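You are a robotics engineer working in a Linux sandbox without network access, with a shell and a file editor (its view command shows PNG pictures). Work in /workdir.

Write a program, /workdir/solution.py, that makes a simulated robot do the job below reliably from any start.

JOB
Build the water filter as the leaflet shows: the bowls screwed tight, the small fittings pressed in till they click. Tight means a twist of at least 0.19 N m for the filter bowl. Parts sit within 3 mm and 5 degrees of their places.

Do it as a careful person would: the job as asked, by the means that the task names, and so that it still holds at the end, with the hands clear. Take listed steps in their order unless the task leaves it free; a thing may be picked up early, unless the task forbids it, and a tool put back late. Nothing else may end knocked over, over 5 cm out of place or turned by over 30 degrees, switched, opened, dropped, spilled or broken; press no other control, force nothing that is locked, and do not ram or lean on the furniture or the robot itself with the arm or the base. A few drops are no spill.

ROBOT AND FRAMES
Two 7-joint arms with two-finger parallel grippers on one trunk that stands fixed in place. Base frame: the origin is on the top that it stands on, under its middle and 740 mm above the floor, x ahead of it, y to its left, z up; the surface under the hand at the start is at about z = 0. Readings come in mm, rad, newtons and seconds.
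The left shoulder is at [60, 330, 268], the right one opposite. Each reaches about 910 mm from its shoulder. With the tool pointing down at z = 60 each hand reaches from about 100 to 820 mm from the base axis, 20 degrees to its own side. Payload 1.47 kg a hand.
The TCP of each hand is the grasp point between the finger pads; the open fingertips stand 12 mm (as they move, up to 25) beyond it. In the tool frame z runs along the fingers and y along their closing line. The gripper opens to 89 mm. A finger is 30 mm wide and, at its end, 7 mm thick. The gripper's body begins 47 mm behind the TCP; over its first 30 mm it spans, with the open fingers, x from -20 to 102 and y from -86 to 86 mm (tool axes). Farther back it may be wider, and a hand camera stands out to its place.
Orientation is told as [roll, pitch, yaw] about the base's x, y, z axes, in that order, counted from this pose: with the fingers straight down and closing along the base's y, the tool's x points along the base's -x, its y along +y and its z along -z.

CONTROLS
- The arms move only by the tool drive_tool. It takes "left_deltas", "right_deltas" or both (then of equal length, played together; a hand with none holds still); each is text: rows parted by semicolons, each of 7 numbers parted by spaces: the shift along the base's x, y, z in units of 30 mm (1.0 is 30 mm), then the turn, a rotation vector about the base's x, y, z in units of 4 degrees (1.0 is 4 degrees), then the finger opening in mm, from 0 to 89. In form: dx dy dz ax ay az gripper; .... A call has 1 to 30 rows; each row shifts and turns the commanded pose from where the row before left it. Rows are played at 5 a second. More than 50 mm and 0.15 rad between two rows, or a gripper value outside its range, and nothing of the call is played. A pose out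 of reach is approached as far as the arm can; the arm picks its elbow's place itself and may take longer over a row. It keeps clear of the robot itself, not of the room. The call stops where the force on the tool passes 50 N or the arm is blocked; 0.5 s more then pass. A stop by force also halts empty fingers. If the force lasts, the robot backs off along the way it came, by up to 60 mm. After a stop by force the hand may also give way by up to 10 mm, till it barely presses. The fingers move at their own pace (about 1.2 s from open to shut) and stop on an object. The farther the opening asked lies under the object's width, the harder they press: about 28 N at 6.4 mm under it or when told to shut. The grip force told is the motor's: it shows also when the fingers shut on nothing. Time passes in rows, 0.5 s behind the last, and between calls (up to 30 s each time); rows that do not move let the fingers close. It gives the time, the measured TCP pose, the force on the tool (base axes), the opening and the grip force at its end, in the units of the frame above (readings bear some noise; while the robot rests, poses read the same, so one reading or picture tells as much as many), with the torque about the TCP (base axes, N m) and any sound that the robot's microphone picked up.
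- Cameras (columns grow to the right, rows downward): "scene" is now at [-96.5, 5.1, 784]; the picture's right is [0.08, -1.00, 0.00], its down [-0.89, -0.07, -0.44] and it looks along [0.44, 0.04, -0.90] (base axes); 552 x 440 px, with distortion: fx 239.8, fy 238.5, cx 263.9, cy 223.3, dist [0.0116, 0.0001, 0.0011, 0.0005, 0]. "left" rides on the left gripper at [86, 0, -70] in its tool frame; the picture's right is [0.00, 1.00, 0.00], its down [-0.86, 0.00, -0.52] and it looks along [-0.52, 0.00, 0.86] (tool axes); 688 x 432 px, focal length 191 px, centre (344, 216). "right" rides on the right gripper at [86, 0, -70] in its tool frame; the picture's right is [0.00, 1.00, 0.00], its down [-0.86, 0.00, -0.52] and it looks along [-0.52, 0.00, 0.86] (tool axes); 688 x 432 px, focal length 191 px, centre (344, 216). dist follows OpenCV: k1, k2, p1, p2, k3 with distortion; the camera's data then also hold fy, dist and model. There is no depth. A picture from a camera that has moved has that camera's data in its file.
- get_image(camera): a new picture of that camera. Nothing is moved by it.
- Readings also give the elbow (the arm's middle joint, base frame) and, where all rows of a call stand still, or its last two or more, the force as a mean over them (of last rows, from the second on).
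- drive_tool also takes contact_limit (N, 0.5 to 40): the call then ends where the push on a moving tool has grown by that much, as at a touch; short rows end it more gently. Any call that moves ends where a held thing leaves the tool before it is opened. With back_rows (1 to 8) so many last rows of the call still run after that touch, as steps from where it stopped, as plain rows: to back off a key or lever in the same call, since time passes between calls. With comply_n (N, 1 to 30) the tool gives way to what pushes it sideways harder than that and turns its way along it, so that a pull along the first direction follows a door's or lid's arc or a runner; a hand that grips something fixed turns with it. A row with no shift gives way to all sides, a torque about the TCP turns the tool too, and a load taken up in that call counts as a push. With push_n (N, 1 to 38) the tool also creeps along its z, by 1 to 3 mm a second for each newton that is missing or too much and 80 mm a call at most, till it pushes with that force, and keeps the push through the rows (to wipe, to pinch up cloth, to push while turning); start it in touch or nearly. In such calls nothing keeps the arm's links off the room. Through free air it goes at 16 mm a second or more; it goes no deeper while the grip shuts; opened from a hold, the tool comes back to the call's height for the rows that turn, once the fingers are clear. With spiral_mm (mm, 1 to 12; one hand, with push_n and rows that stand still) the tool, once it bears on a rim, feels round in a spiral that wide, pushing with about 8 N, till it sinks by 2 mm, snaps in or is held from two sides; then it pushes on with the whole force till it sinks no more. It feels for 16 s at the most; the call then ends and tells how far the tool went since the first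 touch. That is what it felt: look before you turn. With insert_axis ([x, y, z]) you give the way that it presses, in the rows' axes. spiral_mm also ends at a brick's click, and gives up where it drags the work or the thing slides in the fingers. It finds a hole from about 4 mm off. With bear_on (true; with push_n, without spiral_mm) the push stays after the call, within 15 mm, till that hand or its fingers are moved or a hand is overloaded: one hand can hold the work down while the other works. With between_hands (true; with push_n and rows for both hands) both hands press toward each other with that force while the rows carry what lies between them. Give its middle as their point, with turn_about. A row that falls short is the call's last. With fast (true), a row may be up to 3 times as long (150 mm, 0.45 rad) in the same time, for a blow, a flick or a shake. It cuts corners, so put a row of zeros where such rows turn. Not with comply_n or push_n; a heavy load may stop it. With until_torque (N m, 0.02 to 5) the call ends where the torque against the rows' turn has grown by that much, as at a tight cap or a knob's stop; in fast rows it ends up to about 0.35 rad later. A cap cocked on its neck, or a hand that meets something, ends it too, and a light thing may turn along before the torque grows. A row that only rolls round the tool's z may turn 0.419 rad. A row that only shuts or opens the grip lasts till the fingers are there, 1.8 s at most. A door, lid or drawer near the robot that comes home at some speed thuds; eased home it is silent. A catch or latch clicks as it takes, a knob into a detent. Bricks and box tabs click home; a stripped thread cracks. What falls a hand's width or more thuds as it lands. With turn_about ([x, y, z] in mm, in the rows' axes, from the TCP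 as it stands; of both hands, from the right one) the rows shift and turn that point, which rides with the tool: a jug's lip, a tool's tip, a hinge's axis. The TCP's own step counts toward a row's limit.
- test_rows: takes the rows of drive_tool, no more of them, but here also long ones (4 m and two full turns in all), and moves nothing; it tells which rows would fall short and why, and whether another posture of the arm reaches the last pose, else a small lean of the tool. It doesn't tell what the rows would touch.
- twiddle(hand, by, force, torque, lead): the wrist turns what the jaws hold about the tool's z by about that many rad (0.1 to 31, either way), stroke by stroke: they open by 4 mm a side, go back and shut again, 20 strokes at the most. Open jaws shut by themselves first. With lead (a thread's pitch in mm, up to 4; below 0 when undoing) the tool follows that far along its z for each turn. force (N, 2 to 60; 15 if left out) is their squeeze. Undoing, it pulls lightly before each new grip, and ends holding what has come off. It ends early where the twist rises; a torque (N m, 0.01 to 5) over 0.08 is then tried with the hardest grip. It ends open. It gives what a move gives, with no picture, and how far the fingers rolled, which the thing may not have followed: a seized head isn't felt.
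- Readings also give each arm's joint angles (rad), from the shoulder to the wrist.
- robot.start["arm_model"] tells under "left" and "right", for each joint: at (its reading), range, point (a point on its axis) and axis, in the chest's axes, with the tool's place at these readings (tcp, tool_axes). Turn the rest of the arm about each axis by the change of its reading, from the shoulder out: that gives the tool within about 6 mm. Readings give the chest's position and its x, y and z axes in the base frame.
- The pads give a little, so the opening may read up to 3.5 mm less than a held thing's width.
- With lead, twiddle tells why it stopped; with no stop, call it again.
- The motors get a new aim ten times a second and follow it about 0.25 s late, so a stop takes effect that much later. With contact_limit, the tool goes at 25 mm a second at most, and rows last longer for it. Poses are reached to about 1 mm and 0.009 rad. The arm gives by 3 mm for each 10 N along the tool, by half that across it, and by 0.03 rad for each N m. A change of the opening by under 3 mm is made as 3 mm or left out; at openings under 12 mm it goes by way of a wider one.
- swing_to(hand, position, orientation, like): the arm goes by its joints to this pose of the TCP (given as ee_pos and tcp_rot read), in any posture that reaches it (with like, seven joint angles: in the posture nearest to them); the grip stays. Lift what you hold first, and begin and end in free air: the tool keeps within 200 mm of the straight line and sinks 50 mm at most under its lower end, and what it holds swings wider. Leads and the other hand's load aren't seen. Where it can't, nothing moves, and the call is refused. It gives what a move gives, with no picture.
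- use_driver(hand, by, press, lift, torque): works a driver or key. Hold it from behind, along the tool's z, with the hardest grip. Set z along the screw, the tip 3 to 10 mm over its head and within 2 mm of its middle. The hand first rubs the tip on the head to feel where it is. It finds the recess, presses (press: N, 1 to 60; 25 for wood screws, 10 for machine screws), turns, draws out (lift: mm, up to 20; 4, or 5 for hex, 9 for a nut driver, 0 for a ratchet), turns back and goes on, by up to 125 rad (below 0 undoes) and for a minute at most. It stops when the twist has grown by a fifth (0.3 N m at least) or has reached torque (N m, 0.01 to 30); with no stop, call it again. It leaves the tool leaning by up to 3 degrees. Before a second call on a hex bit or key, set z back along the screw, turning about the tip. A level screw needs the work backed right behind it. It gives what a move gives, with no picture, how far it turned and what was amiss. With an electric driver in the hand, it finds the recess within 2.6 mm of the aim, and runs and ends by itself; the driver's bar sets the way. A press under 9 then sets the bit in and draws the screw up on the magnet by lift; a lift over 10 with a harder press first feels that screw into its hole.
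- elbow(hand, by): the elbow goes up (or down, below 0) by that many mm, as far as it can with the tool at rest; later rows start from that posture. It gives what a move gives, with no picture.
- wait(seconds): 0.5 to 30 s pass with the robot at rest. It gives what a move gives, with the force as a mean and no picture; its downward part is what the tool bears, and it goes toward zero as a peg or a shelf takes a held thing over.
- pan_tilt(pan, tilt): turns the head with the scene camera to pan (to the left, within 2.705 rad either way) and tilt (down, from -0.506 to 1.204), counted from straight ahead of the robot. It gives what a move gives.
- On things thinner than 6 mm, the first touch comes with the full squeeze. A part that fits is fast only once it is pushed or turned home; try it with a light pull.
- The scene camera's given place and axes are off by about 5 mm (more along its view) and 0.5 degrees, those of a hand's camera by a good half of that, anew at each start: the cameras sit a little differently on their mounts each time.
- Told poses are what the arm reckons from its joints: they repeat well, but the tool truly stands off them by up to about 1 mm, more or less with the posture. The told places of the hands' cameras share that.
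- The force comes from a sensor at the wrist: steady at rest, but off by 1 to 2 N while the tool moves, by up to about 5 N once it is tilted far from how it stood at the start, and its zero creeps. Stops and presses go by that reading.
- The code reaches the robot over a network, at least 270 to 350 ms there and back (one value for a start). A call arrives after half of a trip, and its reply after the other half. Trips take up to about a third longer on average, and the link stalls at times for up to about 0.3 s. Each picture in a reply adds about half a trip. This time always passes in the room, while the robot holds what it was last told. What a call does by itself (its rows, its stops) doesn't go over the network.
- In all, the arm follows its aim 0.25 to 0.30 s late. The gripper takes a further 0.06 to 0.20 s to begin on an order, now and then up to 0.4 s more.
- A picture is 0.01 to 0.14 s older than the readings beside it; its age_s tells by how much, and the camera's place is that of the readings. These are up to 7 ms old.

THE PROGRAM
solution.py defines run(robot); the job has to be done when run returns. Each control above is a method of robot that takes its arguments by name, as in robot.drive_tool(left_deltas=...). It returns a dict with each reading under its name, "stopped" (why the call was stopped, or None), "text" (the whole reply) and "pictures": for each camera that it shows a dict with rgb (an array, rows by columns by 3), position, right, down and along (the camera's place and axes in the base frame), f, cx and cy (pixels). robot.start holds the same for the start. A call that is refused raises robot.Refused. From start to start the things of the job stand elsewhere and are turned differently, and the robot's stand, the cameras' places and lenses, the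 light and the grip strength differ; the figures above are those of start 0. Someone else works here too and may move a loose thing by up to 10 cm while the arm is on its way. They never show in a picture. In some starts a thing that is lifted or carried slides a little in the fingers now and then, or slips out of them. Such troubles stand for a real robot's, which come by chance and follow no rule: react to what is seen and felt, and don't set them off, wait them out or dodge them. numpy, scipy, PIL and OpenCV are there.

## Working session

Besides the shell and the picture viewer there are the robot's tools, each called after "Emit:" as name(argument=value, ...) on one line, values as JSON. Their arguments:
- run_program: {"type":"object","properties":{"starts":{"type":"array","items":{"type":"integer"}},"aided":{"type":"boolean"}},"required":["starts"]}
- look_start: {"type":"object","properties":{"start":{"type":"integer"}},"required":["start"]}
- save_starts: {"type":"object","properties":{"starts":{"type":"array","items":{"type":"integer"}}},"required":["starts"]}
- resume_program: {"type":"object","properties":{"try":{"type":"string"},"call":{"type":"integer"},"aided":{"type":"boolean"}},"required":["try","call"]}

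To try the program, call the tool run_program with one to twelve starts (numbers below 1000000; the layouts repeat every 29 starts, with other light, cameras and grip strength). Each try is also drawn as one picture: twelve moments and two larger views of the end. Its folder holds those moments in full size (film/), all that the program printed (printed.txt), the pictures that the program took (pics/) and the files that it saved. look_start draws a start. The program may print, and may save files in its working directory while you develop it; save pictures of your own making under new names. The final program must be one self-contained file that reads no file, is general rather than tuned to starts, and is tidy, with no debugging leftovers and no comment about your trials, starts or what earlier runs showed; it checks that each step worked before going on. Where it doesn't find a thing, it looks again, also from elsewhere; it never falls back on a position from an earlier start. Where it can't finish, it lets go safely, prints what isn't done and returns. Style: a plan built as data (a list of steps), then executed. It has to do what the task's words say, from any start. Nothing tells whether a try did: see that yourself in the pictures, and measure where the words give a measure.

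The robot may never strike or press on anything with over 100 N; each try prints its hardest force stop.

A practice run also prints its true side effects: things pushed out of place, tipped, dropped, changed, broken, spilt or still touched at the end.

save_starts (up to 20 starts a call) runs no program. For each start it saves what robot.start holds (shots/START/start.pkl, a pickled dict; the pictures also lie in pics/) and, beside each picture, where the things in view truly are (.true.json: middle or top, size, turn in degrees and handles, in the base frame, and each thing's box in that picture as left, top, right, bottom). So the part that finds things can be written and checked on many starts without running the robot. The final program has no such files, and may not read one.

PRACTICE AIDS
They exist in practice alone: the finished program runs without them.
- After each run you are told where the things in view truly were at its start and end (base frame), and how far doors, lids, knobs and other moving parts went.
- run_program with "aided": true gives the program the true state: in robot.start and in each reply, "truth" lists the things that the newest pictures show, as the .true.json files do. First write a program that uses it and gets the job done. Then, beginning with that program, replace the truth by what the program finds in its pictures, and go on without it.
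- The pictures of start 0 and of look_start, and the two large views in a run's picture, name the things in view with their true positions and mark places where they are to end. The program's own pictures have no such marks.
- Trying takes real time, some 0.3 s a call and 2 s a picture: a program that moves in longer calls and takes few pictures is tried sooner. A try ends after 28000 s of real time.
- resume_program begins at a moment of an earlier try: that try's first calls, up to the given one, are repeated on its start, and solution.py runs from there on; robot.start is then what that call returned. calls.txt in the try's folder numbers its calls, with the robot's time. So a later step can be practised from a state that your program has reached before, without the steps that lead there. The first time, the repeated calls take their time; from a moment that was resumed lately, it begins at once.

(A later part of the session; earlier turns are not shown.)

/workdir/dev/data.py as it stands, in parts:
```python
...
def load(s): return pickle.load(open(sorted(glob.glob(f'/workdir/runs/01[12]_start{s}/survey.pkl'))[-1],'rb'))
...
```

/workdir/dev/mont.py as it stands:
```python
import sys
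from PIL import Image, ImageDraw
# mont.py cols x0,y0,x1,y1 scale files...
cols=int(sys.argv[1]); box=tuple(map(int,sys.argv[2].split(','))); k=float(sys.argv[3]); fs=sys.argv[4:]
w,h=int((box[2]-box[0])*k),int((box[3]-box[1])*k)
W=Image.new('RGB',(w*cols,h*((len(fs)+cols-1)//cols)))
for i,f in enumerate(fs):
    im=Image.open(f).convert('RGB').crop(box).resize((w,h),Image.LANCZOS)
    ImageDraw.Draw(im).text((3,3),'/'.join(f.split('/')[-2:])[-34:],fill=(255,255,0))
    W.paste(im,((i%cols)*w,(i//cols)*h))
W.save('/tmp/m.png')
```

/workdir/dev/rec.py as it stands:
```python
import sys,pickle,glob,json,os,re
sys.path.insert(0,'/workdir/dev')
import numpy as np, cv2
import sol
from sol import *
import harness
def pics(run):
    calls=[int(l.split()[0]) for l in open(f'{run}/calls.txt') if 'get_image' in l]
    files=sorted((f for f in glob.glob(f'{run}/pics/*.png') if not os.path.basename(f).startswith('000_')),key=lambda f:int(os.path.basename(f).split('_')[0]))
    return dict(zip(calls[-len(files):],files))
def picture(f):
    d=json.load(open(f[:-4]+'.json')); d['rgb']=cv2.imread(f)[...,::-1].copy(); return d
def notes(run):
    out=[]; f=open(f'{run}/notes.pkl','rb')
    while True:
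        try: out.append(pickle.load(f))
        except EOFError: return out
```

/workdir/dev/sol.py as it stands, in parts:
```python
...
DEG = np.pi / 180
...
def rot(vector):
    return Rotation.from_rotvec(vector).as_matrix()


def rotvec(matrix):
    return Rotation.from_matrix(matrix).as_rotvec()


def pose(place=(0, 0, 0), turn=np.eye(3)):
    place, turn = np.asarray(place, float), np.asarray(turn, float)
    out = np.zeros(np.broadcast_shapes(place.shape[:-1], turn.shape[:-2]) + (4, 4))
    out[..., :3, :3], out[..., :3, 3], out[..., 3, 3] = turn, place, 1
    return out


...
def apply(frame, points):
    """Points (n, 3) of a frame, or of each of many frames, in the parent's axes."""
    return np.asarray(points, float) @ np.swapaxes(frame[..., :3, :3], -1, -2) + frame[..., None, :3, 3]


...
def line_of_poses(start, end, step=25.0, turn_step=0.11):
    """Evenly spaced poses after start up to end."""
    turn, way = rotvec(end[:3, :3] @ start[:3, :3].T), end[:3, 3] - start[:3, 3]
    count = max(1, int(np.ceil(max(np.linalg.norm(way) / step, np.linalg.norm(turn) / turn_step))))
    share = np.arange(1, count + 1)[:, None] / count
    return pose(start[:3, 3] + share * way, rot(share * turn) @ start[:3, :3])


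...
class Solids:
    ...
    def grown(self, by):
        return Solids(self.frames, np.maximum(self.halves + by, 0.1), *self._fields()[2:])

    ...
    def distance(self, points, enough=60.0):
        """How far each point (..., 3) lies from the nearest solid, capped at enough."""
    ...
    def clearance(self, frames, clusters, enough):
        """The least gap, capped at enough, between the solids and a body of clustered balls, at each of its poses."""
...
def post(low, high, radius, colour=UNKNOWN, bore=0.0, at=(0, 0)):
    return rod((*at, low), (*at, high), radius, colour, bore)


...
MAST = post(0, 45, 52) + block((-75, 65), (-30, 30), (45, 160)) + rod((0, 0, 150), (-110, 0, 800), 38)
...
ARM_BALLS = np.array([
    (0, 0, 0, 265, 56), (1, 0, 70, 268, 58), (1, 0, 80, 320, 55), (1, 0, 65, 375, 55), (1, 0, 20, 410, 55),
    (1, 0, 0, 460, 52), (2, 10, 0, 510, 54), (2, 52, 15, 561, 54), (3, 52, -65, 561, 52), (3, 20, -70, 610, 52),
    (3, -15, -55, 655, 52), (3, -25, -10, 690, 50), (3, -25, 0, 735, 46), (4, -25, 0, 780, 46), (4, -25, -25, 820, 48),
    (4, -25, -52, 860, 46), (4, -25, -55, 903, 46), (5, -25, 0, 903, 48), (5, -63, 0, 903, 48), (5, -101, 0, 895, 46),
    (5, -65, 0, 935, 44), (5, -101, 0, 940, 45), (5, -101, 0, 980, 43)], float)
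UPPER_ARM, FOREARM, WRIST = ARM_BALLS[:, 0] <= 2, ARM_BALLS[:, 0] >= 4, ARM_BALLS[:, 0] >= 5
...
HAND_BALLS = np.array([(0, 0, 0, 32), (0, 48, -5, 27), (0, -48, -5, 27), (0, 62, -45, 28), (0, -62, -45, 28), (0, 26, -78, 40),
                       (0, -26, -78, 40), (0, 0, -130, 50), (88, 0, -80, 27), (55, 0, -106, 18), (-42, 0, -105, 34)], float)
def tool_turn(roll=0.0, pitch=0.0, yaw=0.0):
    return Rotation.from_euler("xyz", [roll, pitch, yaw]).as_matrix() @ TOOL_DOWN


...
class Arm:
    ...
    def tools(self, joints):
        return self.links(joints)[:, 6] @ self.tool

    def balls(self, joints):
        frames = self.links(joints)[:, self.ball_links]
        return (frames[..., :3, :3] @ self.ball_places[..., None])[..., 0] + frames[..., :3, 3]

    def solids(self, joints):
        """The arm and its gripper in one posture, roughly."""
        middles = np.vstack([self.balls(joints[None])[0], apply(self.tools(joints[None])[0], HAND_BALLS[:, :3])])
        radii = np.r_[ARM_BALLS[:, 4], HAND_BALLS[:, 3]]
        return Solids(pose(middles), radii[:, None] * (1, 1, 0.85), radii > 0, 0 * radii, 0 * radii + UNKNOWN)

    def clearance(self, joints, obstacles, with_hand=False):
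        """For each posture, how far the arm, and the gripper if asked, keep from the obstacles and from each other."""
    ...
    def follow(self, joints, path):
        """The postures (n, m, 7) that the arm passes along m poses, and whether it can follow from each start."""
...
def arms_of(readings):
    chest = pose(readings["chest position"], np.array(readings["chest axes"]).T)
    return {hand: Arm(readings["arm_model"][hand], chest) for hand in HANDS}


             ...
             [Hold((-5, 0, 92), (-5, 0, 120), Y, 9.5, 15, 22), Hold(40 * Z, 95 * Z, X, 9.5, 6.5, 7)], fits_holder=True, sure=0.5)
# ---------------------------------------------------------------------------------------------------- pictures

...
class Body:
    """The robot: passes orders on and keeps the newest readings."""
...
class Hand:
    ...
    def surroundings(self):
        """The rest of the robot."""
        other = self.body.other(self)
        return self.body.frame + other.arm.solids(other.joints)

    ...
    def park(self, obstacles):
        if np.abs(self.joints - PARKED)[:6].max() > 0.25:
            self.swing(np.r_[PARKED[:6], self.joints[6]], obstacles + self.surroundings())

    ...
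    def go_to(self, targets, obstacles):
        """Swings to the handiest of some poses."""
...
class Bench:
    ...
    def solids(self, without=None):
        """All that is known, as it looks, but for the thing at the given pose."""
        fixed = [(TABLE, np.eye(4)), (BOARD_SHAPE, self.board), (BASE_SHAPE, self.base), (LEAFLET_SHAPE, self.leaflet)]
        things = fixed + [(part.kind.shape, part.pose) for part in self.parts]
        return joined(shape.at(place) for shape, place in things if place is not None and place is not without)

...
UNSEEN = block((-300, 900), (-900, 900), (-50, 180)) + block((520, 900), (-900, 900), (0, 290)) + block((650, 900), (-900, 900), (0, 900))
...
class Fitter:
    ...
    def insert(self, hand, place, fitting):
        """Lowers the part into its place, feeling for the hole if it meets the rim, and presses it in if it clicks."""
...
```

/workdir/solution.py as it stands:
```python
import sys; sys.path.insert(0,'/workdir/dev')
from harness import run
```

```bash
cd /workdir && cat > dev/probe.py <<'E'
import sys,pickle,time,re
sys.path.insert(0,'/workdir/dev')
from sol import *
def run(robot):
    body=Body(robot); t0=time.time(); rng=np.random.default_rng(int(abs(robot.start['right_ee_pos'][0])*10))
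    out=[]; 
    for hand in body.hands[::1 if rng.random()<.5 else -1][:1]:
        other=body.other(hand); other.park(UNSEEN)
        for home in ((330,130),(330,380)):
          hand.go_to([pose((home[0],hand.side*home[1],260),tool_turn(yaw=hand.side*np.pi))],UNSEEN+hand.surroundings())
          n=0; t1=time.time()
          while n<260 and time.time()-t1<200:
            what=rng.choice(['own','mast','other'],p=[.6,.2,.2] if home[1]>200 else [.2,.4,.4])
            c={'own':hand.arm.foot,'mast':np.zeros(3),'other':other.arm.foot}[what]
            a=rng.uniform(-1.5,1.5); out_=np.array([np.cos(a),np.sin(a),0]); lean=rng.uniform(0,65)*DEG; az=a+rng.normal()*1.0
            turn=rot(lean*np.array([-np.sin(az),np.cos(az),0]))@tool_turn(yaw=rng.uniform(-np.pi,np.pi))
            z=rng.choice([rng.uniform(15,60),rng.uniform(60,260)])
            A=pose(c+out_*250+z*Z,turn); B=pose(c+out_*50+z*Z,turn)
            first=line_of_poses(hand.tool,A,40,.15); second=line_of_poses(A,B,10)
            passed,fine=hand.arm.follow(hand.joints[None],np.concatenate([first,second[:8]]))
            if not fine[0] or hand.arm.clearance(passed[0,:len(first)],hand.surroundings(),True).min()<45: continue
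            path=np.concatenate([[hand.tool],line_of_poses(hand.tool,A,1e3,1e3),second]); g=rng.choice([89,30])
            sh,tu=np.diff(path[:,:3,3],axis=0),rotvec(path[1:,:3,:3]@np.swapaxes(path[:-1,:3,:3],1,2))
            rows=';'.join(' '.join(f'{v:.4f}' for v in (*s/30,*t/(4*DEG),g)) for s,t in zip(sh,tu))
            try: r=robot.test_rows(**{hand.name+'_deltas':rows})
            except robot.Refused as e: print(e); continue
            n+=1
            if len(out)<2: print(r['text'][:600])
            out.append(dict(hand=hand.name,what=what,joints=hand.joints,other=other.joints,first=first,second=second,g=g,text=r['text']))
    pickle.dump(dict(start={k:v for k,v in robot.start.items() if k!='pictures'},probes=out),open('probe.pkl','wb')); print(len(out),time.time()-t0)
E
echo "import sys; sys.path.insert(0,'/workdir/dev')
from probe import run" > solution.py
```

```text
(no output)
```

Emit:
run_program(starts=[0,1,2], aided=true)

```text
start 0: the program ran to its end; ended at 163 s after 394 calls; force stops 0; side effects: none; picture: runs/015_start0/film.png
truly, at the start (base frame, mm): white cartridge middle [126.0, -136.0, 17.0], turned -93.0 degrees; black cartridge middle [423.0, 385.0, 44.0], turned -19.0 degrees; orange cartridge middle [97.0, -211.0, 18.0], turned 145.0 degrees; filter bowl middle [339.0, 279.0, 36.0], turned 94.0 degrees; filter bowl middle [358.0, -55.0, 57.0], turned -90.0 degrees; filter bowl middle [497.0, -126.0, 29.0], turned 26.0 degrees; filter spout middle [403.0, 23.0, 76.0], turned 0.0 degrees; inlet elbow middle [269.0, 379.0, 16.0], turned 19.0 degrees; flush stopper middle [458.0, 449.0, 9.0], turned 102.0 degrees; flow knob middle [359.0, 95.0, 19.0], turned 31.0 degrees; water filter leaflet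 middle [592.0, 144.0, 133.0], turned -92.0 degrees; beige work board middle [308.0, 135.0, 12.0], turned -90.0 degrees; filter base middle [246.0, 135.0, 39.0], turned -90.0 degrees
truly, at the end (base frame, mm): white cartridge middle [126.0, -136.0, 17.0], turned -93.0 degrees; black cartridge middle [423.0, 385.0, 44.0], turned -19.0 degrees; orange cartridge middle [97.0, -211.0, 18.0], turned 145.0 degrees; filter bowl middle [339.0, 279.0, 36.0], turned 94.0 degrees; filter bowl middle [358.0, -55.0, 57.0], turned -90.0 degrees; filter bowl middle [497.0, -126.0, 29.0], turned 26.0 degrees; filter spout middle [403.0, 23.0, 76.0], turned 0.0 degrees; inlet elbow middle [269.0, 379.0, 16.0], turned 19.0 degrees; flush stopper middle [458.0, 449.0, 9.0], turned 102.0 degrees; flow knob middle [359.0, 95.0, 19.0], turned 31.0 degrees
right hand would fall short: row 12, 13, 14, 15, 16, 17, 18, 19, 20, 21 (row 12: the arm would meet the other arm; short by 7.0 mm and 0.0 rad; no clear posture reaches the last pose from here)
right hand would fall short: row 18, 19, 20, 21 (row 18: the arm would meet the robot's body; short by 10.0 mm and 0.0 rad; no clear posture reaches the last pose from here)
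387 416.85159850120544

start 1: the program ran to its end; ended at 167 s after 380 calls; force stops 0; side effects: none; picture: runs/015_start1/film.png
truly, at the start (base frame, mm): white cartridge middle [250.0, -222.0, 44.0], turned -140.0 degrees; black cartridge middle [220.0, 240.0, 44.0], turned -48.0 degrees; orange cartridge middle [170.0, -350.0, 17.0], turned 170.0 degrees; filter bowl middle [403.0, 224.0, 36.0], turned -132.0 degrees; filter bowl middle [358.0, -155.0, 57.0], turned -90.0 degrees; filter bowl middle [306.0, -293.0, 36.0], turned -90.0 degrees; filter spout middle [403.0, -77.0, 76.0], turned 0.0 degrees; inlet elbow middle [323.0, 296.0, 16.0], turned 146.0 degrees; flush stopper middle [308.0, 364.0, 17.0], turned -166.0 degrees; flow knob middle [350.0, -22.0, 19.0], turned 144.0 degrees; filter base middle [246.0, 35.0, 39.0], turned -90.0 degrees; beige work board middle [308.0, 35.0, 12.0], turned -90.0 degrees; water filter leaflet middle [567.0, 134.0, 133.0], turned -88.0 degrees
truly, at the end (base frame, mm): white cartridge middle [250.0, -222.0, 44.0], turned -140.0 degrees; black cartridge middle [220.0, 240.0, 44.0], turned -48.0 degrees; orange cartridge middle [170.0, -350.0, 17.0], turned 170.0 degrees; filter bowl middle [403.0, 224.0, 36.0], turned -132.0 degrees; filter bowl middle [358.0, -155.0, 57.0], turned -90.0 degrees; filter bowl middle [306.0, -293.0, 36.0], turned -90.0 degrees; filter spout middle [403.0, -77.0, 76.0], turned 0.0 degrees; inlet elbow middle [323.0, 296.0, 16.0], turned 146.0 degrees; flush stopper middle [308.0, 364.0, 17.0], turned -166.0 degrees; flow knob middle [350.0, -22.0, 19.0], turned 144.0 degrees; water filter leaflet middle [567.0, 134.0, 133.0], turned -88.0 degrees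; filter base middle [246.0, 35.0, 39.0], turned -90.0 degrees; beige work board middle [308.0, 35.0, 12.0], turned -90.0 degrees
every row is in reach
left hand would fall short: row 18, 19, 20, 21 (row 18: the arm would meet the other arm; short by 5.0 mm and 0.0 rad; no clear posture reaches the last pose from here)
373 415.02771759033203

start 2: the program ran to its end; ended at 155 s after 385 calls; force stops 0; side effects: none; picture: runs/015_start2/film.png
truly, at the start (base frame, mm): white cartridge middle [243.0, -175.0, 44.0], turned -37.0 degrees; black cartridge middle [191.0, 240.0, 44.0], turned -34.0 degrees; orange cartridge middle [139.0, -230.0, 18.0], turned -93.0 degrees; filter bowl middle [399.0, 215.0, 36.0], turned 1.0 degrees; filter bowl middle [382.0, 105.0, 36.0], turned 25.0 degrees; filter bowl middle [286.0, -260.0, 36.0], turned -28.0 degrees; filter spout middle [403.0, -77.0, 76.0], turned 0.0 degrees; inlet elbow middle [435.0, 281.0, 16.0], turned 21.0 degrees; flush stopper middle [217.0, 470.0, 10.0], turned -97.0 degrees; flow knob middle [414.0, 13.0, 19.0], turned -99.0 degrees; water filter leaflet middle [581.0, 105.0, 133.0], turned -90.0 degrees; filter base middle [246.0, 35.0, 39.0], turned -90.0 degrees; beige work board middle [308.0, 35.0, 12.0], turned -90.0 degrees
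truly, at the end (base frame, mm): white cartridge middle [243.0, -175.0, 44.0], turned -37.0 degrees; black cartridge middle [191.0, 240.0, 44.0], turned -34.0 degrees; orange cartridge middle [139.0, -230.0, 18.0], turned -93.0 degrees; filter bowl middle [399.0, 215.0, 36.0], turned 1.0 degrees; filter bowl middle [382.0, 105.0, 36.0], turned 25.0 degrees; filter bowl middle [286.0, -260.0, 36.0], turned -28.0 degrees; filter spout middle [403.0, -77.0, 76.0], turned 0.0 degrees; inlet elbow middle [435.0, 281.0, 16.0], turned 21.0 degrees; flush stopper middle [217.0, 470.0, 10.0], turned -97.0 degrees; flow knob middle [414.0, 13.0, 19.0], turned -99.0 degrees; water filter leaflet middle [581.0, 105.0, 133.0], turned -90.0 degrees; filter base middle [246.0, 35.0, 39.0], turned -90.0 degrees; beige work board middle [308.0, 35.0, 12.0], turned -90.0 degrees
left hand would fall short: row 17, 18, 19, 20, 21 (row 17: the arm would meet the robot's body; short by 10.0 mm and 0.0 rad; no clear posture reaches the last pose from here)
every row is in reach
377 417.6599051952362
```

```bash
cd /workdir && export OMP_NUM_THREADS=1 OPENBLAS_NUM_THREADS=1 && echo "import sys; sys.path.insert(0,'/workdir/dev')
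from harness import run" > solution.py && cat > dev/pfit.py <<'E'
import sys,pickle,re,glob,collections
sys.path.insert(0,'/workdir/dev')
from sol import *
np.set_printoptions(precision=1,suppress=True,linewidth=200)
B=[];FREE=[];why=collections.Counter()
for f in sorted(glob.glob('/workdir/runs/015_start*/probe.pkl')):
    d=pickle.load(open(f,'rb')); arms=arms_of(d['start'])
    for p in d['probes']:
        arm=arms[p['hand']]; oth=arms['left' if p['hand']=='right' else 'right']
        m=re.search(r'\(row (\d+): (.*?); short by ([\d.]+) mm and ([\d.]+)',p['text'])
        passed,fine=arm.follow(p['joints'][None],np.concatenate([p['first'],p['second']])); q=passed[0,len(p['first'])-1:]
        why[m.group(2)[:34] if m else 'ok']+=1
        if not m: k=len(q)
        else:
            k=int(m.group(1))-1; s=float(m.group(3))
            if k<1 or k>=len(q): continue
            if 'meet' in m.group(2):
                t=np.clip(1-s/10,0,1); B.append(dict(hand=p['hand'],q=q[k-1]+t*(q[k]-q[k-1]),why=m.group(2),what=p['what'],g=p['g'],arm=arm,oth=oth,oq=p['other'],s=s))
        FREE.append(dict(q=q[:k],arm=arm,oth=oth,oq=p['other'],g=p['g']))
print(why)
pickle.dump((B,FREE),open('/tmp/B.pkl','wb'))
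for b in B:
    arm=b['arm']; T=arm.tools(b['q'][None])[0]; hb=apply(T,HAND_BALLS[:,:3]); ab=arm.balls(b['q'][None])[0]
    S={'col':arm.column,'mast':MAST,'ocol':b['oth'].column,'oarm':b['oth'].solids(b['oq']),'upper':arm.solids(b['q'])[:8]}
    best=[]
    for n,s in S.items():
        h=s.distance(hb,300.)-HAND_BALLS[:,3]; best.append((h.min(),n,'H%d'%h.argmin()))
        sel=WRIST if n=='upper' else ~UPPER_ARM
        a=s.distance(ab[sel],300.)-ARM_BALLS[sel,4]; best.append((a.min(),n,'A%d'%np.flatnonzero(sel)[a.argmin()]))
    b['best']=min(best); b['T']=T
G=collections.defaultdict(list)
for b in B: G[(b['why'][19:],b['best'][1],b['best'][2])].append(b['best'][0])
for k in sorted(G):
    if len(G[k])>3: print(k,len(G[k]),np.quantile(G[k],[0,.1,.5,.9,1]))
E
python3 dev/pfit.py
```

```text
Counter({"the arm would meet the robot's bod": 923, 'ok': 127, 'the arm would meet the other arm': 73, 'joint 4 at its end (1 is at the sh': 9, 'the arm is stretched': 2, 'joint 4, 7 at its end (1 is at the': 1, 'joint 2, 4 at its end (1 is at the': 1, 'joint 5 at its end (1 is at the sh': 1})
('the other arm', 'oarm', 'H1') 11 [-7.4 -3.3  3.1  9.8 11.4]
('the other arm', 'oarm', 'H10') 8 [-8.8 -7.4 -0.4  7.8 16. ]
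('the other arm', 'oarm', 'H2') 5 [-14.5 -13.1  -0.5   2.7   3.1]
('the other arm', 'oarm', 'H3') 7 [-4.2 -1.3  2.3 11.8 17.4]
('the other arm', 'oarm', 'H4') 4 [-20.8 -15.    2.1   8.2   9.4]
('the other arm', 'oarm', 'H8') 17 [-10.5  -8.9   3.5  10.8  22. ]
('the other arm', 'ocol', 'H2') 4 [1.6 1.8 2.8 7.2 8.9]
("the robot's body", 'col', 'H0') 73 [-29.  -12.8   2.   16.7  22.7]
("the robot's body", 'col', 'H1') 104 [-13.7   1.3   9.3  18.3  23.5]
("the robot's body", 'col', 'H2') 91 [-12.1   0.8   9.8  20.1  25.4]
("the robot's body", 'col', 'H3') 15 [ 0.6  2.7  5.2 15.5 17.9]
("the robot's body", 'col', 'H4') 12 [-4.   2.1  7.5 13.2 14.2]
("the robot's body", 'col', 'H8') 28 [-2.5  2.1 10.4 13.1 21.3]
("the robot's body", 'mast', 'H0') 19 [-41. -39. -24. -12.  -6.]
("the robot's body", 'mast', 'H1') 41 [-51.  -46.3 -26.7 -17.2  -4.6]
("the robot's body", 'mast', 'H10') 6 [-50.5 -49.6 -44.5 -19.2 -10.4]
("the robot's body", 'mast', 'H2') 39 [-56.  -45.2 -29.9 -17.3  -3.9]
("the robot's body", 'mast', 'H3') 21 [-54.1 -49.  -35.  -20.8 -19.5]
("the robot's body", 'mast', 'H4') 20 [-51.2 -49.6 -40.5 -27.6 -13.5]
("the robot's body", 'mast', 'H5') 11 [-56.9 -50.2 -34.  -16.2  -8. ]
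("the robot's body", 'mast', 'H8') 10 [-43.5 -40.5 -19.3 -10.1  -8.2]
("the robot's body", 'ocol', 'H0') 29 [-28.  -14.8   3.4  10.2  12. ]
("the robot's body", 'ocol', 'H1') 39 [-3.3 -0.7  8.8 18.4 24.1]
("the robot's body", 'ocol', 'H10') 9 [-8.7 -4.6  1.7  8.4 10.4]
("the robot's body", 'ocol', 'H2') 29 [-4.4  3.1  8.5 18.  24.6]
("the robot's body", 'ocol', 'H3') 13 [-2.1  1.3  8.9 12.6 23.4]
("the robot's body", 'ocol', 'H4') 4 [ 8.4  9.  15.  20.5 20.8]
("the robot's body", 'ocol', 'H8') 22 [ 0.5  3.4  8.6 16.  17.8]
("the robot's body", 'upper', 'H0') 15 [-56.8 -34.1  -8.    0.9   7. ]
("the robot's body", 'upper', 'H1') 37 [-37.3 -33.7  -0.3   7.4  12.8]
("the robot's body", 'upper', 'H10') 13 [-7.5 -6.   4.8  8.2 10.2]
("the robot's body", 'upper', 'H2') 33 [-57.8 -31.   -4.4   7.3   9.7]
("the robot's body", 'upper', 'H3') 36 [-28.5 -18.6   2.2  11.4  14.9]
("the robot's body", 'upper', 'H4') 27 [-41.4 -27.8   0.   11.1  13. ]
("the robot's body", 'upper', 'H8') 34 [-40.4 -19.6   5.4  10.3  14.2]
```

```bash
cd /workdir && export OMP_NUM_THREADS=1 OPENBLAS_NUM_THREADS=1 && cat >> dev/pfit.py <<'E'
print('-----')
from scipy.optimize import least_squares
C=[b for b in B if b['best'][1] in('col','ocol') and 'body' in b['why'] and b['s']<9.9]
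print(len(C),'s hist',np.histogram([b['s'] for b in B],[0,2,4,6,8,9.9,10.1,99])[0])
T=np.array([b['T'] for b in C]); F=np.array([(b['arm'] if b['best'][1]=='col' else b['oth']).foot for b in C]); g=np.array([b['g'] for b in C]); 
def balls(x):
    b=x[:-3].reshape(-1,4); return np.vstack([b,b*(1,-1,1,1)])
def gap(x,T=T,F=F):
    b=balls(x); P=apply(T,b[:,:3])-F[:,None]; r=np.linalg.norm(P[...,:2],axis=2); z=P[...,2]
    d=np.minimum(np.hypot(r,np.maximum(x[-3]-z,0))-54,np.hypot(r,z-x[-2])-x[-1])
    return (d-b[:,3]).min(1)
x0=np.r_[np.array([(0,48,0,40),(0,62,-45,36),(0,26,-78,45),(88,0,-80,38),(-42,0,-105,40),(0,0,-130,55)]).ravel(),0,20,60.]
for sel,name in((g>0,'all'),(g==89,'89'),(g==30,'30')):
    r=least_squares(lambda x:np.r_[gap(x)[sel],0.03*(x-x0)],x0,loss='soft_l1',f_scale=2)
    print(name,r.x[:-3].reshape(-1,4).round(),r.x[-3:],np.quantile(gap(r.x)[sel],[0,.02,.1,.5,.9,.98,1]))
    if name=='all':
        e=gap(r.x)
        for lo,hi in((0,40),(40,80),(80,150),(150,200),(200,300)): k=(T[:,2,3]>lo)&(T[:,2,3]<=hi); print(lo,hi,k.sum(),np.quantile(e[k],[0,.1,.5,.9,1]))
E
python3 dev/pfit.py | sed -n '/-----/,$p'
```

```text
-----
297 s hist [  0   0 221 173 160 155 210]
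all [[  -2.   45.    2.   32.]
 [  -3.   70.  -51.   27.]
 [   0.   26.  -78.   45.]
 [  92.    6.  -73.   29.]
 [ -55.   43.   30.  -31.]
 [ -11.    0. -100.   64.]] [-16.4  62.3  67. ] [-16.2 -13.2  -8.    0.2   4.5   6.3   7.9]
0 40 102 [-15.  -10.8  -0.3   4.1   6.8]
40 80 106 [-16.2  -6.9   0.9   5.2   7.9]
80 150 61 [-10.6  -3.8   0.5   3.8   6.1]
150 200 26 [-9.3 -6.5 -1.3  2.7  3.3]
200 300 2 [-8.5 -7.6 -3.7  0.1  1.1]
89 [[  -1.   45.    4.   30.]
 [  -6.   54.  -61.   42.]
 [   0.   26.  -78.   45.]
 [  94.   -7.  -77.   27.]
 [ -27.    8.  -98.   47.]
 [  -0.    0. -130.   55.]] [ 0.  61.7 68.6] [-14.1 -10.6  -6.7  -0.    4.3   6.2   6.7]
30 [[  -2.   47.    3.   32.]
 [  -1.   66.  -45.   30.]
 [  -0.   26.  -78.   45.]
 [  94.    9.  -71.   26.]
 [ -44.    9.  -84.   31.]
 [   0.    0. -130.   55.]] [57.4 63.6 65. ] [-16.  -13.7  -8.2   0.2   4.9   7.    8.2]
```

```bash
cd /workdir && export OMP_NUM_THREADS=1 OPENBLAS_NUM_THREADS=1 && cat > dev/pfit2.py <<'E'
import sys,pickle
sys.path.insert(0,'/workdir/dev')
from sol import *
np.set_printoptions(precision=1,suppress=True,linewidth=200)
from scipy.optimize import least_squares
B,FREE=pickle.load(open('/tmp/B.pkl','rb'))
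for b in B: b['T']=b['arm'].tools(b['q'][None])[0]
arm=[b['arm'] for b in B if b['hand']=='left'][0]
real=[pose(p,tool_turn(*np.array(r)*DEG)) for p,r in(((162.9,402.3,98.2),(.6,38.4,-17)),((171.4,400.5,89.6),(1.2,-38,161.9)))]
for T in real: print('real',arm.column.distance(apply(T,HAND_BALLS[:,:3]),300.)-HAND_BALLS[:,3])
def cols(b): return [b['arm'].foot,b['oth'].foot]
C=[]
for b in B:
    hb=apply(b['T'],HAND_BALLS[:,:3]); arm=b['arm']
    gs=[(s.distance(hb,300.)-HAND_BALLS[:,3]).min() for s in(arm.column,b['oth'].column,MAST.grown(-25),arm.solids(b['q'])[:8].grown(-6),b['oth'].solids(b['oq']).grown(-6))]
    b['k']=int(np.argmin(gs)); b['gs']=gs
C=[b for b in B if b['k']<2 and b['s']<9.9 and b['T'][2,3]<170]
T=np.array([b['T'] for b in C]); F=np.array([cols(b)[b['k']] for b in C])
def gap(x,T=T,F=F):
    b=x[:-3].reshape(-1,4); b=np.vstack([b,b*(1,-1,1,1)]); P=apply(T,b[:,:3])-F[:,None]; r=np.linalg.norm(P[...,:2],axis=2); z=P[...,2]
    d=np.minimum(r-54,np.hypot(r,z-np.clip(z,x[-3],x[-2]))-x[-1])
    return (d-b[:,3]).min(1)
best=None
rng=np.random.default_rng(0)
for t in range(30):
    x0=np.r_[(np.array([(0,48,0,32),(0,62,-45,30),(0,26,-78,42),(88,0,-80,28),(-42,0,-105,34),(0,0,0,30)])+rng.normal(size=(6,4))*(8,8,8,3)).ravel(),rng.uniform(0,60),rng.uniform(60,140),66.]
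    r=least_squares(lambda x:np.r_[gap(x),0.02*(x-x0)],x0,loss='soft_l1',f_scale=1.5)
    if best is None or r.cost<best.cost: best=r
print(best.x[:-3].reshape(-1,4).round(),best.x[-3:],len(C),np.quantile(gap(best.x),[0,.02,.1,.5,.9,.98,1]),'real',gap(best.x,np.array(real),np.array([(60,330,0)]*2)))
E
python3 dev/pfit2.py
```

```text
real [ 39.8  86.8  14.1 110.4  29.2  83.   51.   82.   33.2  68.2 113.1]
real [ 45.9  21.9  90.1  37.7 116.5  59.3  90.6  90.5 143.1 146.9  67.4]
[[ 12.  52.  13.  16.]
 [ -2.  70. -48.  27.]
 [  3.  46. -98.  50.]
 [ 98.   9. -71.  22.]
 [-24.  -3. -94.  51.]
 [-15.  51.  15.  15.]] [55.9 64.6 66.6] 312 [-18.2 -13.6  -7.2   0.3   4.    6.5  18.6] real [-0.9  2.3]
```

```bash
cd /workdir && export OMP_NUM_THREADS=1 OPENBLAS_NUM_THREADS=1 && cat >> dev/pfit2.py <<'E'
print('----')
HB=np.array([(0,0,0,30)]+[(a*12,b*51,11,16) for a in(1,-1) for b in(1,-1)]+[(0,b*y,z,r) for b in(1,-1) for y,z,r in((52,-15,24),(66,-48,28),(36,-90,44))]+[(0,0,-130,50),(92,0,-75,27),(55,0,-106,18),(-38,0,-102,37)],float)
for name,H in(('old',HAND_BALLS),('new',HB)):
  for col in (lambda f:post(0,250,54,at=f[:2])+post(0,45,66,at=f[:2]), lambda f:post(0,250,54,at=f[:2])+post(25,100,63,at=f[:2]), lambda f:post(0,250,54,at=f[:2])+post(35,90,66,at=f[:2])+post(0,115,60,at=f[:2])):
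    g=[(col(cols(b)[b['k']]).distance(apply(b['T'],H[:,:3]),300.)-H[:,3]).min() for b in B if b['k']<2 and b['s']<9.9]
    print(name,'col',np.quantile(g,[0,.1,.5,.9,.98,1]))
  for k,nm in((3,'upper'),(4,'other'),(2,'mast')):
    g=[((b['arm'].solids(b['q'])[:8] if k==3 else b['oth'].solids(b['oq']) if k==4 else MAST).distance(apply(b['T'],H[:,:3]),300.)-H[:,3]).min() for b in B if b['k']==k and b['s']<9.9]
    print(name,nm,len(g),np.quantile(g,[0,.1,.5,.9,.98,1]))
E
sed -i 's/for t in range(30)/for t in range(1)/' dev/pfit2.py; python3 dev/pfit2.py | sed -n '/----/,$p'
```

```text
----
old col [-22.   -2.    8.   17.2  23.   25.4]
old col [-19.   -2.1   6.7  13.8  16.8  22.8]
old col [-19.   -4.    5.2  12.1  15.1  22.8]
old upper 50 [-56.8 -37.1  -6.9   6.2  11.3  14.2]
old other 20 [-20.8 -11.2   0.7   9.8  13.9  16. ]
old mast 96 [-56.9 -48.7 -30.9 -14.3  -5.1  -4.6]
new col [-20.   -4.2   3.7  13.   16.9  22.5]
new col [-17.   -5.2   3.2   8.6  11.3  18.5]
new col [-17.   -7.3   1.5   6.6  11.3  18.5]
new upper 50 [-54.8 -33.6 -11.4   4.4   7.9   9.6]
new other 20 [-23.6 -14.8  -3.7   9.2  13.   14.8]
new mast 96 [-56.6 -48.1 -33.5 -13.4  -9.8  -4.8]
```

```bash
cd /workdir && grep -v " round \|SURVEY" runs/014_start6/brief.txt | grep -B13 -m3 "TROUBLE" | cut -c1-130 | tail -42; grep -v " round \|SURVEY" runs/014_start22/brief.txt | grep -B7 "above the bowl" | cut -c1-130
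```

```text
[201]   in_hand 0.81/243 [ 0.4 -0.1 -0.6][ 0.  0. -0.] err[ 0.3  0.3 -0.3] tilt0/0
[201]   sight 0.82/383 [ 1.9  0.6 -0.6][-0.   0.   0.1]
[204]   in_hand 0.77/243 [ 0.2 -0.1 -0.2][ 0.   0.1 -0. ] err[ 0.4  0.5 -0.7] tilt0/0
[204]   sight 0.75/553 [ 1.8  0.6 -0.4][-0.  -0.   0.1]
[207]   down [-0.   0.2 -0.2] F [-0.4 -0.3 -0.1] gap 54.9 []
[215]   top  0.68/230 [-0.3  1.4 -0.2][ 1.9 -0.5 -0. ] err[-0.   1.7 -1.3] tilt2/0
[224]   stroke 5.5 False [245.8 172.2 145.8] F [-0.5 -0.8  3.4] M 0.03
[231]   stroke 11.2 False [245.7 171.8 141.2] F [ 0.3 -2.   4.4] M 0.03
[238]   stroke 16.9 False [245.8 171.8 137.1] F [-1.4 -1.2  3.5] M 0.04
[245]   stroke 18.0 True [245.8 173.  135.4] F [-0.7  0.4  0.2] M -0.26
[250]   confirm  0.62/253 [ 0.5  0.3 -0.7][-0.   0.6  0. ] err[-1.  -0.2 -1.1] tilt1/0
[250] MOVE bowl right 49>45@-30 cam up w 56.0 [ 270. -251.   34.] -> [245.   2.  48.] final t589 cpu45
[256]   recheck  0.07/205 [-4.6 -1.5  0. ][-0.  -0.   3.2] err[104.4  46.8   3. ] tilt94/90
[256] TROUBLE the bowl is not where it was
[293] MOVE bowl right 60>30@-30 cam up w 56.0 [ 162. -298.   28.] -> [245.   2.  48.] final t668 cpu60
[302]   recheck  0.97/115 [-0.8  2.4 -0. ][ 0.1  0.  -0.3] err[-0.5  2.2 -0.1] tilt90/90
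[305]   recheck  0.88/294 [ 0.2 -0.5  0.3][0.1 0.  0.2] err[-0.2  1.7  0.2] tilt90/90
[307] TROUBLE the fingers met something above the bowl
[345] MOVE bowl right 60>30@-30 cam up w 56.0 [ 162. -298.   28.] -> [245.   2.  48.] final t778 cpu73
[354]   recheck  0.93/127 [-0.8  2.  -0.1][ 0.3  0.1 -0.1] err[-0.4  2.2 -0.1] tilt90/90
[357]   recheck  0.83/312 [-0.2 -0.6  0.2][-0.3 -0.1  0. ] err[-0.5  1.6  0.1] tilt90/90
[359] TROUBLE the fingers met something above the bowl
[343] MOVE bowl left 41>52@-30 cam up w 56.0 [ 169. -349.   36.] -> [196. -96.  48.] final t762 cpu78
[351] TROUBLE swing_to was refused: it found no way there; nothing moved
[382] MOVE bowl left 40>52@-30 cam up w 56.0 [ 169. -349.   36.] -> [196. -96.  48.] final t849 cpu94
[390] TROUBLE swing_to was refused: it found no way there; nothing moved
[422] MOVE bowl left 47>45@-45 cam up w 56.0 [ 169. -348.   36.] -> [196. -96.  48.] final t936 cpu111
[432]   recheck  0.93/224 [ 0.5 -1.1  0.3][ 0.3 -0.  -0.3] err[-0.4 -1.3  0.2] tilt90/90
[435]   recheck  0.92/234 [ 0.2 -0.1  0.3][ 0.6 -0.1 -0.1] err[-0.2 -1.3  0.3] tilt89/90
[437] TROUBLE the fingers met something above the bowl
```

```bash
cd /workdir && grep -E "^(30[3-9]|35[89]) " runs/014_start6/log.txt | cut -c1-300;  grep -E "^(43[6-8]) " runs/014_start22/log.txt | cut -c1-300; grep -v " round \|SURVEY" runs/014_start6/brief.txt | sed -n '/^\[359/,/confirm/p' | cut -c1-130 | head -24; cat > dev/pic.py <<'E'
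import sys; sys.path.insert(0,'/workdir/dev')
from rec import *
import subprocess
# pic.py cols crop scale run:call ...
fs=[]
for a in sys.argv[4:]:
    r,n=a.split(':'); P=pics(glob.glob(f'/workdir/runs/{r}')[0]); fs+=[P[min(P,key=lambda k:abs(k-int(m)))] for m in n.split(',')]
subprocess.run(['python3','/workdir/dev/mont.py',*sys.argv[1:4],*fs])
E
python3 dev/pic.py 2 0,0,688,432 1 014_start6:302,305 014_start22:432,435
```

```text
303 t706 drive_tool right  rows25 g72.0 p[ 185.7 -356.1   94.1] r[  0.6  60.  -66.5] F[0. 0. 0.] M[-0.02, 0.03, -0.01] gap71.6/0.0 
304 t707 wait  {'seconds': 0.5} 
305 t0 get_image  {'camera': 'right'} 
306 t709 drive_tool right  rows1 g72.0 p[ 187.1 -357.2   90.7] r[ -1.6  60.  -68.9] F[0.  0.1 0. ] M[-0.02, 0.04, 0.0] gap71.6/0.1 
307 t710 drive_tool right {'contact_limit': 5.0} rows18 g72.0 p[ 187.2 -357.    86.7] r[ -2.5  60.2 -69.7] F[-0.1  0.   0. ] M[-0.01, 0.03, -0.02] gap71.6/0.1 right hand out of reach, approached as far as the arm can: row 3 (row 3: the arm would meet the robot's body; short by 3.0 mm and 0.0 rad)
308 t712 drive_tool right {'contact_limit': 10.0} rows4 g72.0 p[ 187.1 -357.   106.5] r[ -2.5  60.2 -69.7] F[-0.1  0.  -0.2] M[0.02, 0.04, -0.02] gap71.6/0.0 
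309 t713 drive_tool right  rows2 g72.0 p[ 187.5 -356.9  147. ] r[ -2.5  60.1 -69.7] F[-0.4 -0.2  0.4] M[-0.03, 0.0, -0.05] gap71.6/0.0 
358 t815 drive_tool right  rows1 g72.0 p[ 187.4 -356.4   90.8] r[  0.1  60.1 -67.2] F[ 0.   0.2 -0.1] M[-0.01, 0.04, 0.0] gap71.6/0.0 
359 t816 drive_tool right {'contact_limit': 5.0} rows18 g72.0 p[ 187.6 -356.5   87.8] r[  0.   60.  -67.4] F[ 0.   0.1 -0.1] M[0.0, 0.03, -0.01] gap71.6/0.1 right hand out of reach, approached as far as the arm can: row 2 (row 2: the arm would meet the robot's body; short by 3.0 mm and 0.0 rad)
436 t978 drive_tool left  rows1 g72.0 p[ 180.5 -294.    99.3] r[ 30.7  40.5 103.8] F[-1.5  0.1 -0.5] M[-0.08, -0.12, 0.19] gap71.6/0.0 
437 t979 drive_tool left {'contact_limit': 5.0} rows16 g72.0 p[ 181.1 -293.8   90.3] r[ 30.7  40.6 103.7] F[-1.7  0.2 -0.1] M[-0.06, -0.15, 0.21] gap71.6/0.0 left hand out of reach, approached as far as the arm can: row 4 (row 4: the arm would meet the robot's body; short by 3.0 mm and 0.0 rad)
438 t981 drive_tool left {'contact_limit': 10.0} rows4 g72.0 p[ 180.7 -294.1  110.2] r[ 30.7  40.6 103.7] F[-2.   0.5  0.1] M[-0.07, -0.19, 0.26] gap71.6/0.1 
[359] TROUBLE the fingers met something above the bowl
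[397] MOVE bowl right 60>30@-30 cam up w 56.0 [ 162. -299.   28.] -> [245.   2.  48.] final t883 cpu88
[406]   recheck  0.95/108 [-0.3  2.3 -0. ][-0.1 -0.  -0.2] err[-0.2  1.9 -0.1] tilt90/90
[409]   recheck  0.85/315 [-0.1  0.1  0. ][0.  0.  0.2] err[-0.3  2.  -0.1] tilt90/90
[411] TROUBLE the fingers met something above the bowl
[449] MOVE bowl right 52>38@-30 cam up w 56.0 [ 162. -299.   28.] -> [245.   2.  48.] final t994 cpu104
[458]   recheck  0.89/234 [-0.4  2.   0.1][ 0.1  0.1 -0.1] err[-0.1  1.6 -0. ] tilt90/90
[461]   recheck  0.86/269 [-0.2  0.2  0.1][-0.1 -0.   0.1] err[-0.3  1.8  0. ] tilt90/90
[464]   grip gap 56.4 off [-0.1  0.4 -0.5] F [-0.1 -0.1 -0.2]
[469]   in_hand 0.12/385 0.31/388 0.71/411 [-6.  -0.1  4.2][ -0.  -10.4   0. ] err[-1.   0.2 -1.7] tilt10/11
[469]   sight 0.76/532 [ 1.4  0.4 -0.2][-0.   0.   0.1]
[472]   in_hand 0.76/417 [ 0.5  0.1 -1. ][-0.1 -0.6  0. ] err[ 0.4  0.2 -1. ] tilt1/0
[472]   sight 0.74/637 [ 1.  -0.2 -0.4][-0.  0.  0.]
[475]   down [ 0.2  0.  -0.6] F [0.  0.1 0.1] gap 56.4 []
[482]   top  0.65/240 [1.  0.2 0.5][ 0.1 -0.8 -0. ] err[ 1.1  0.4 -0.9] tilt1/0
[491]   stroke 5.6 False [246.1   2.5 146. ] F [-1.3 -2.2  5. ] M 0.03
[498]   stroke 11.1 False [245.9   2.5 141.8] F [-2.  -2.2  5.4] M 0.03
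[505]   stroke 16.6 False [246.3   2.7 137.7] F [-2.  -2.1  5.2] M 0.04
[512]   stroke 18.3 True [246.2   1.9 135.6] F [0.1 0.  0.1] M -0.01
[517]   confirm  0.69/251 [ 1.   1.4 -0.3][ 1.2 -0.3  0. ] err[-0.1  1.7 -0.7] tilt1/0
```

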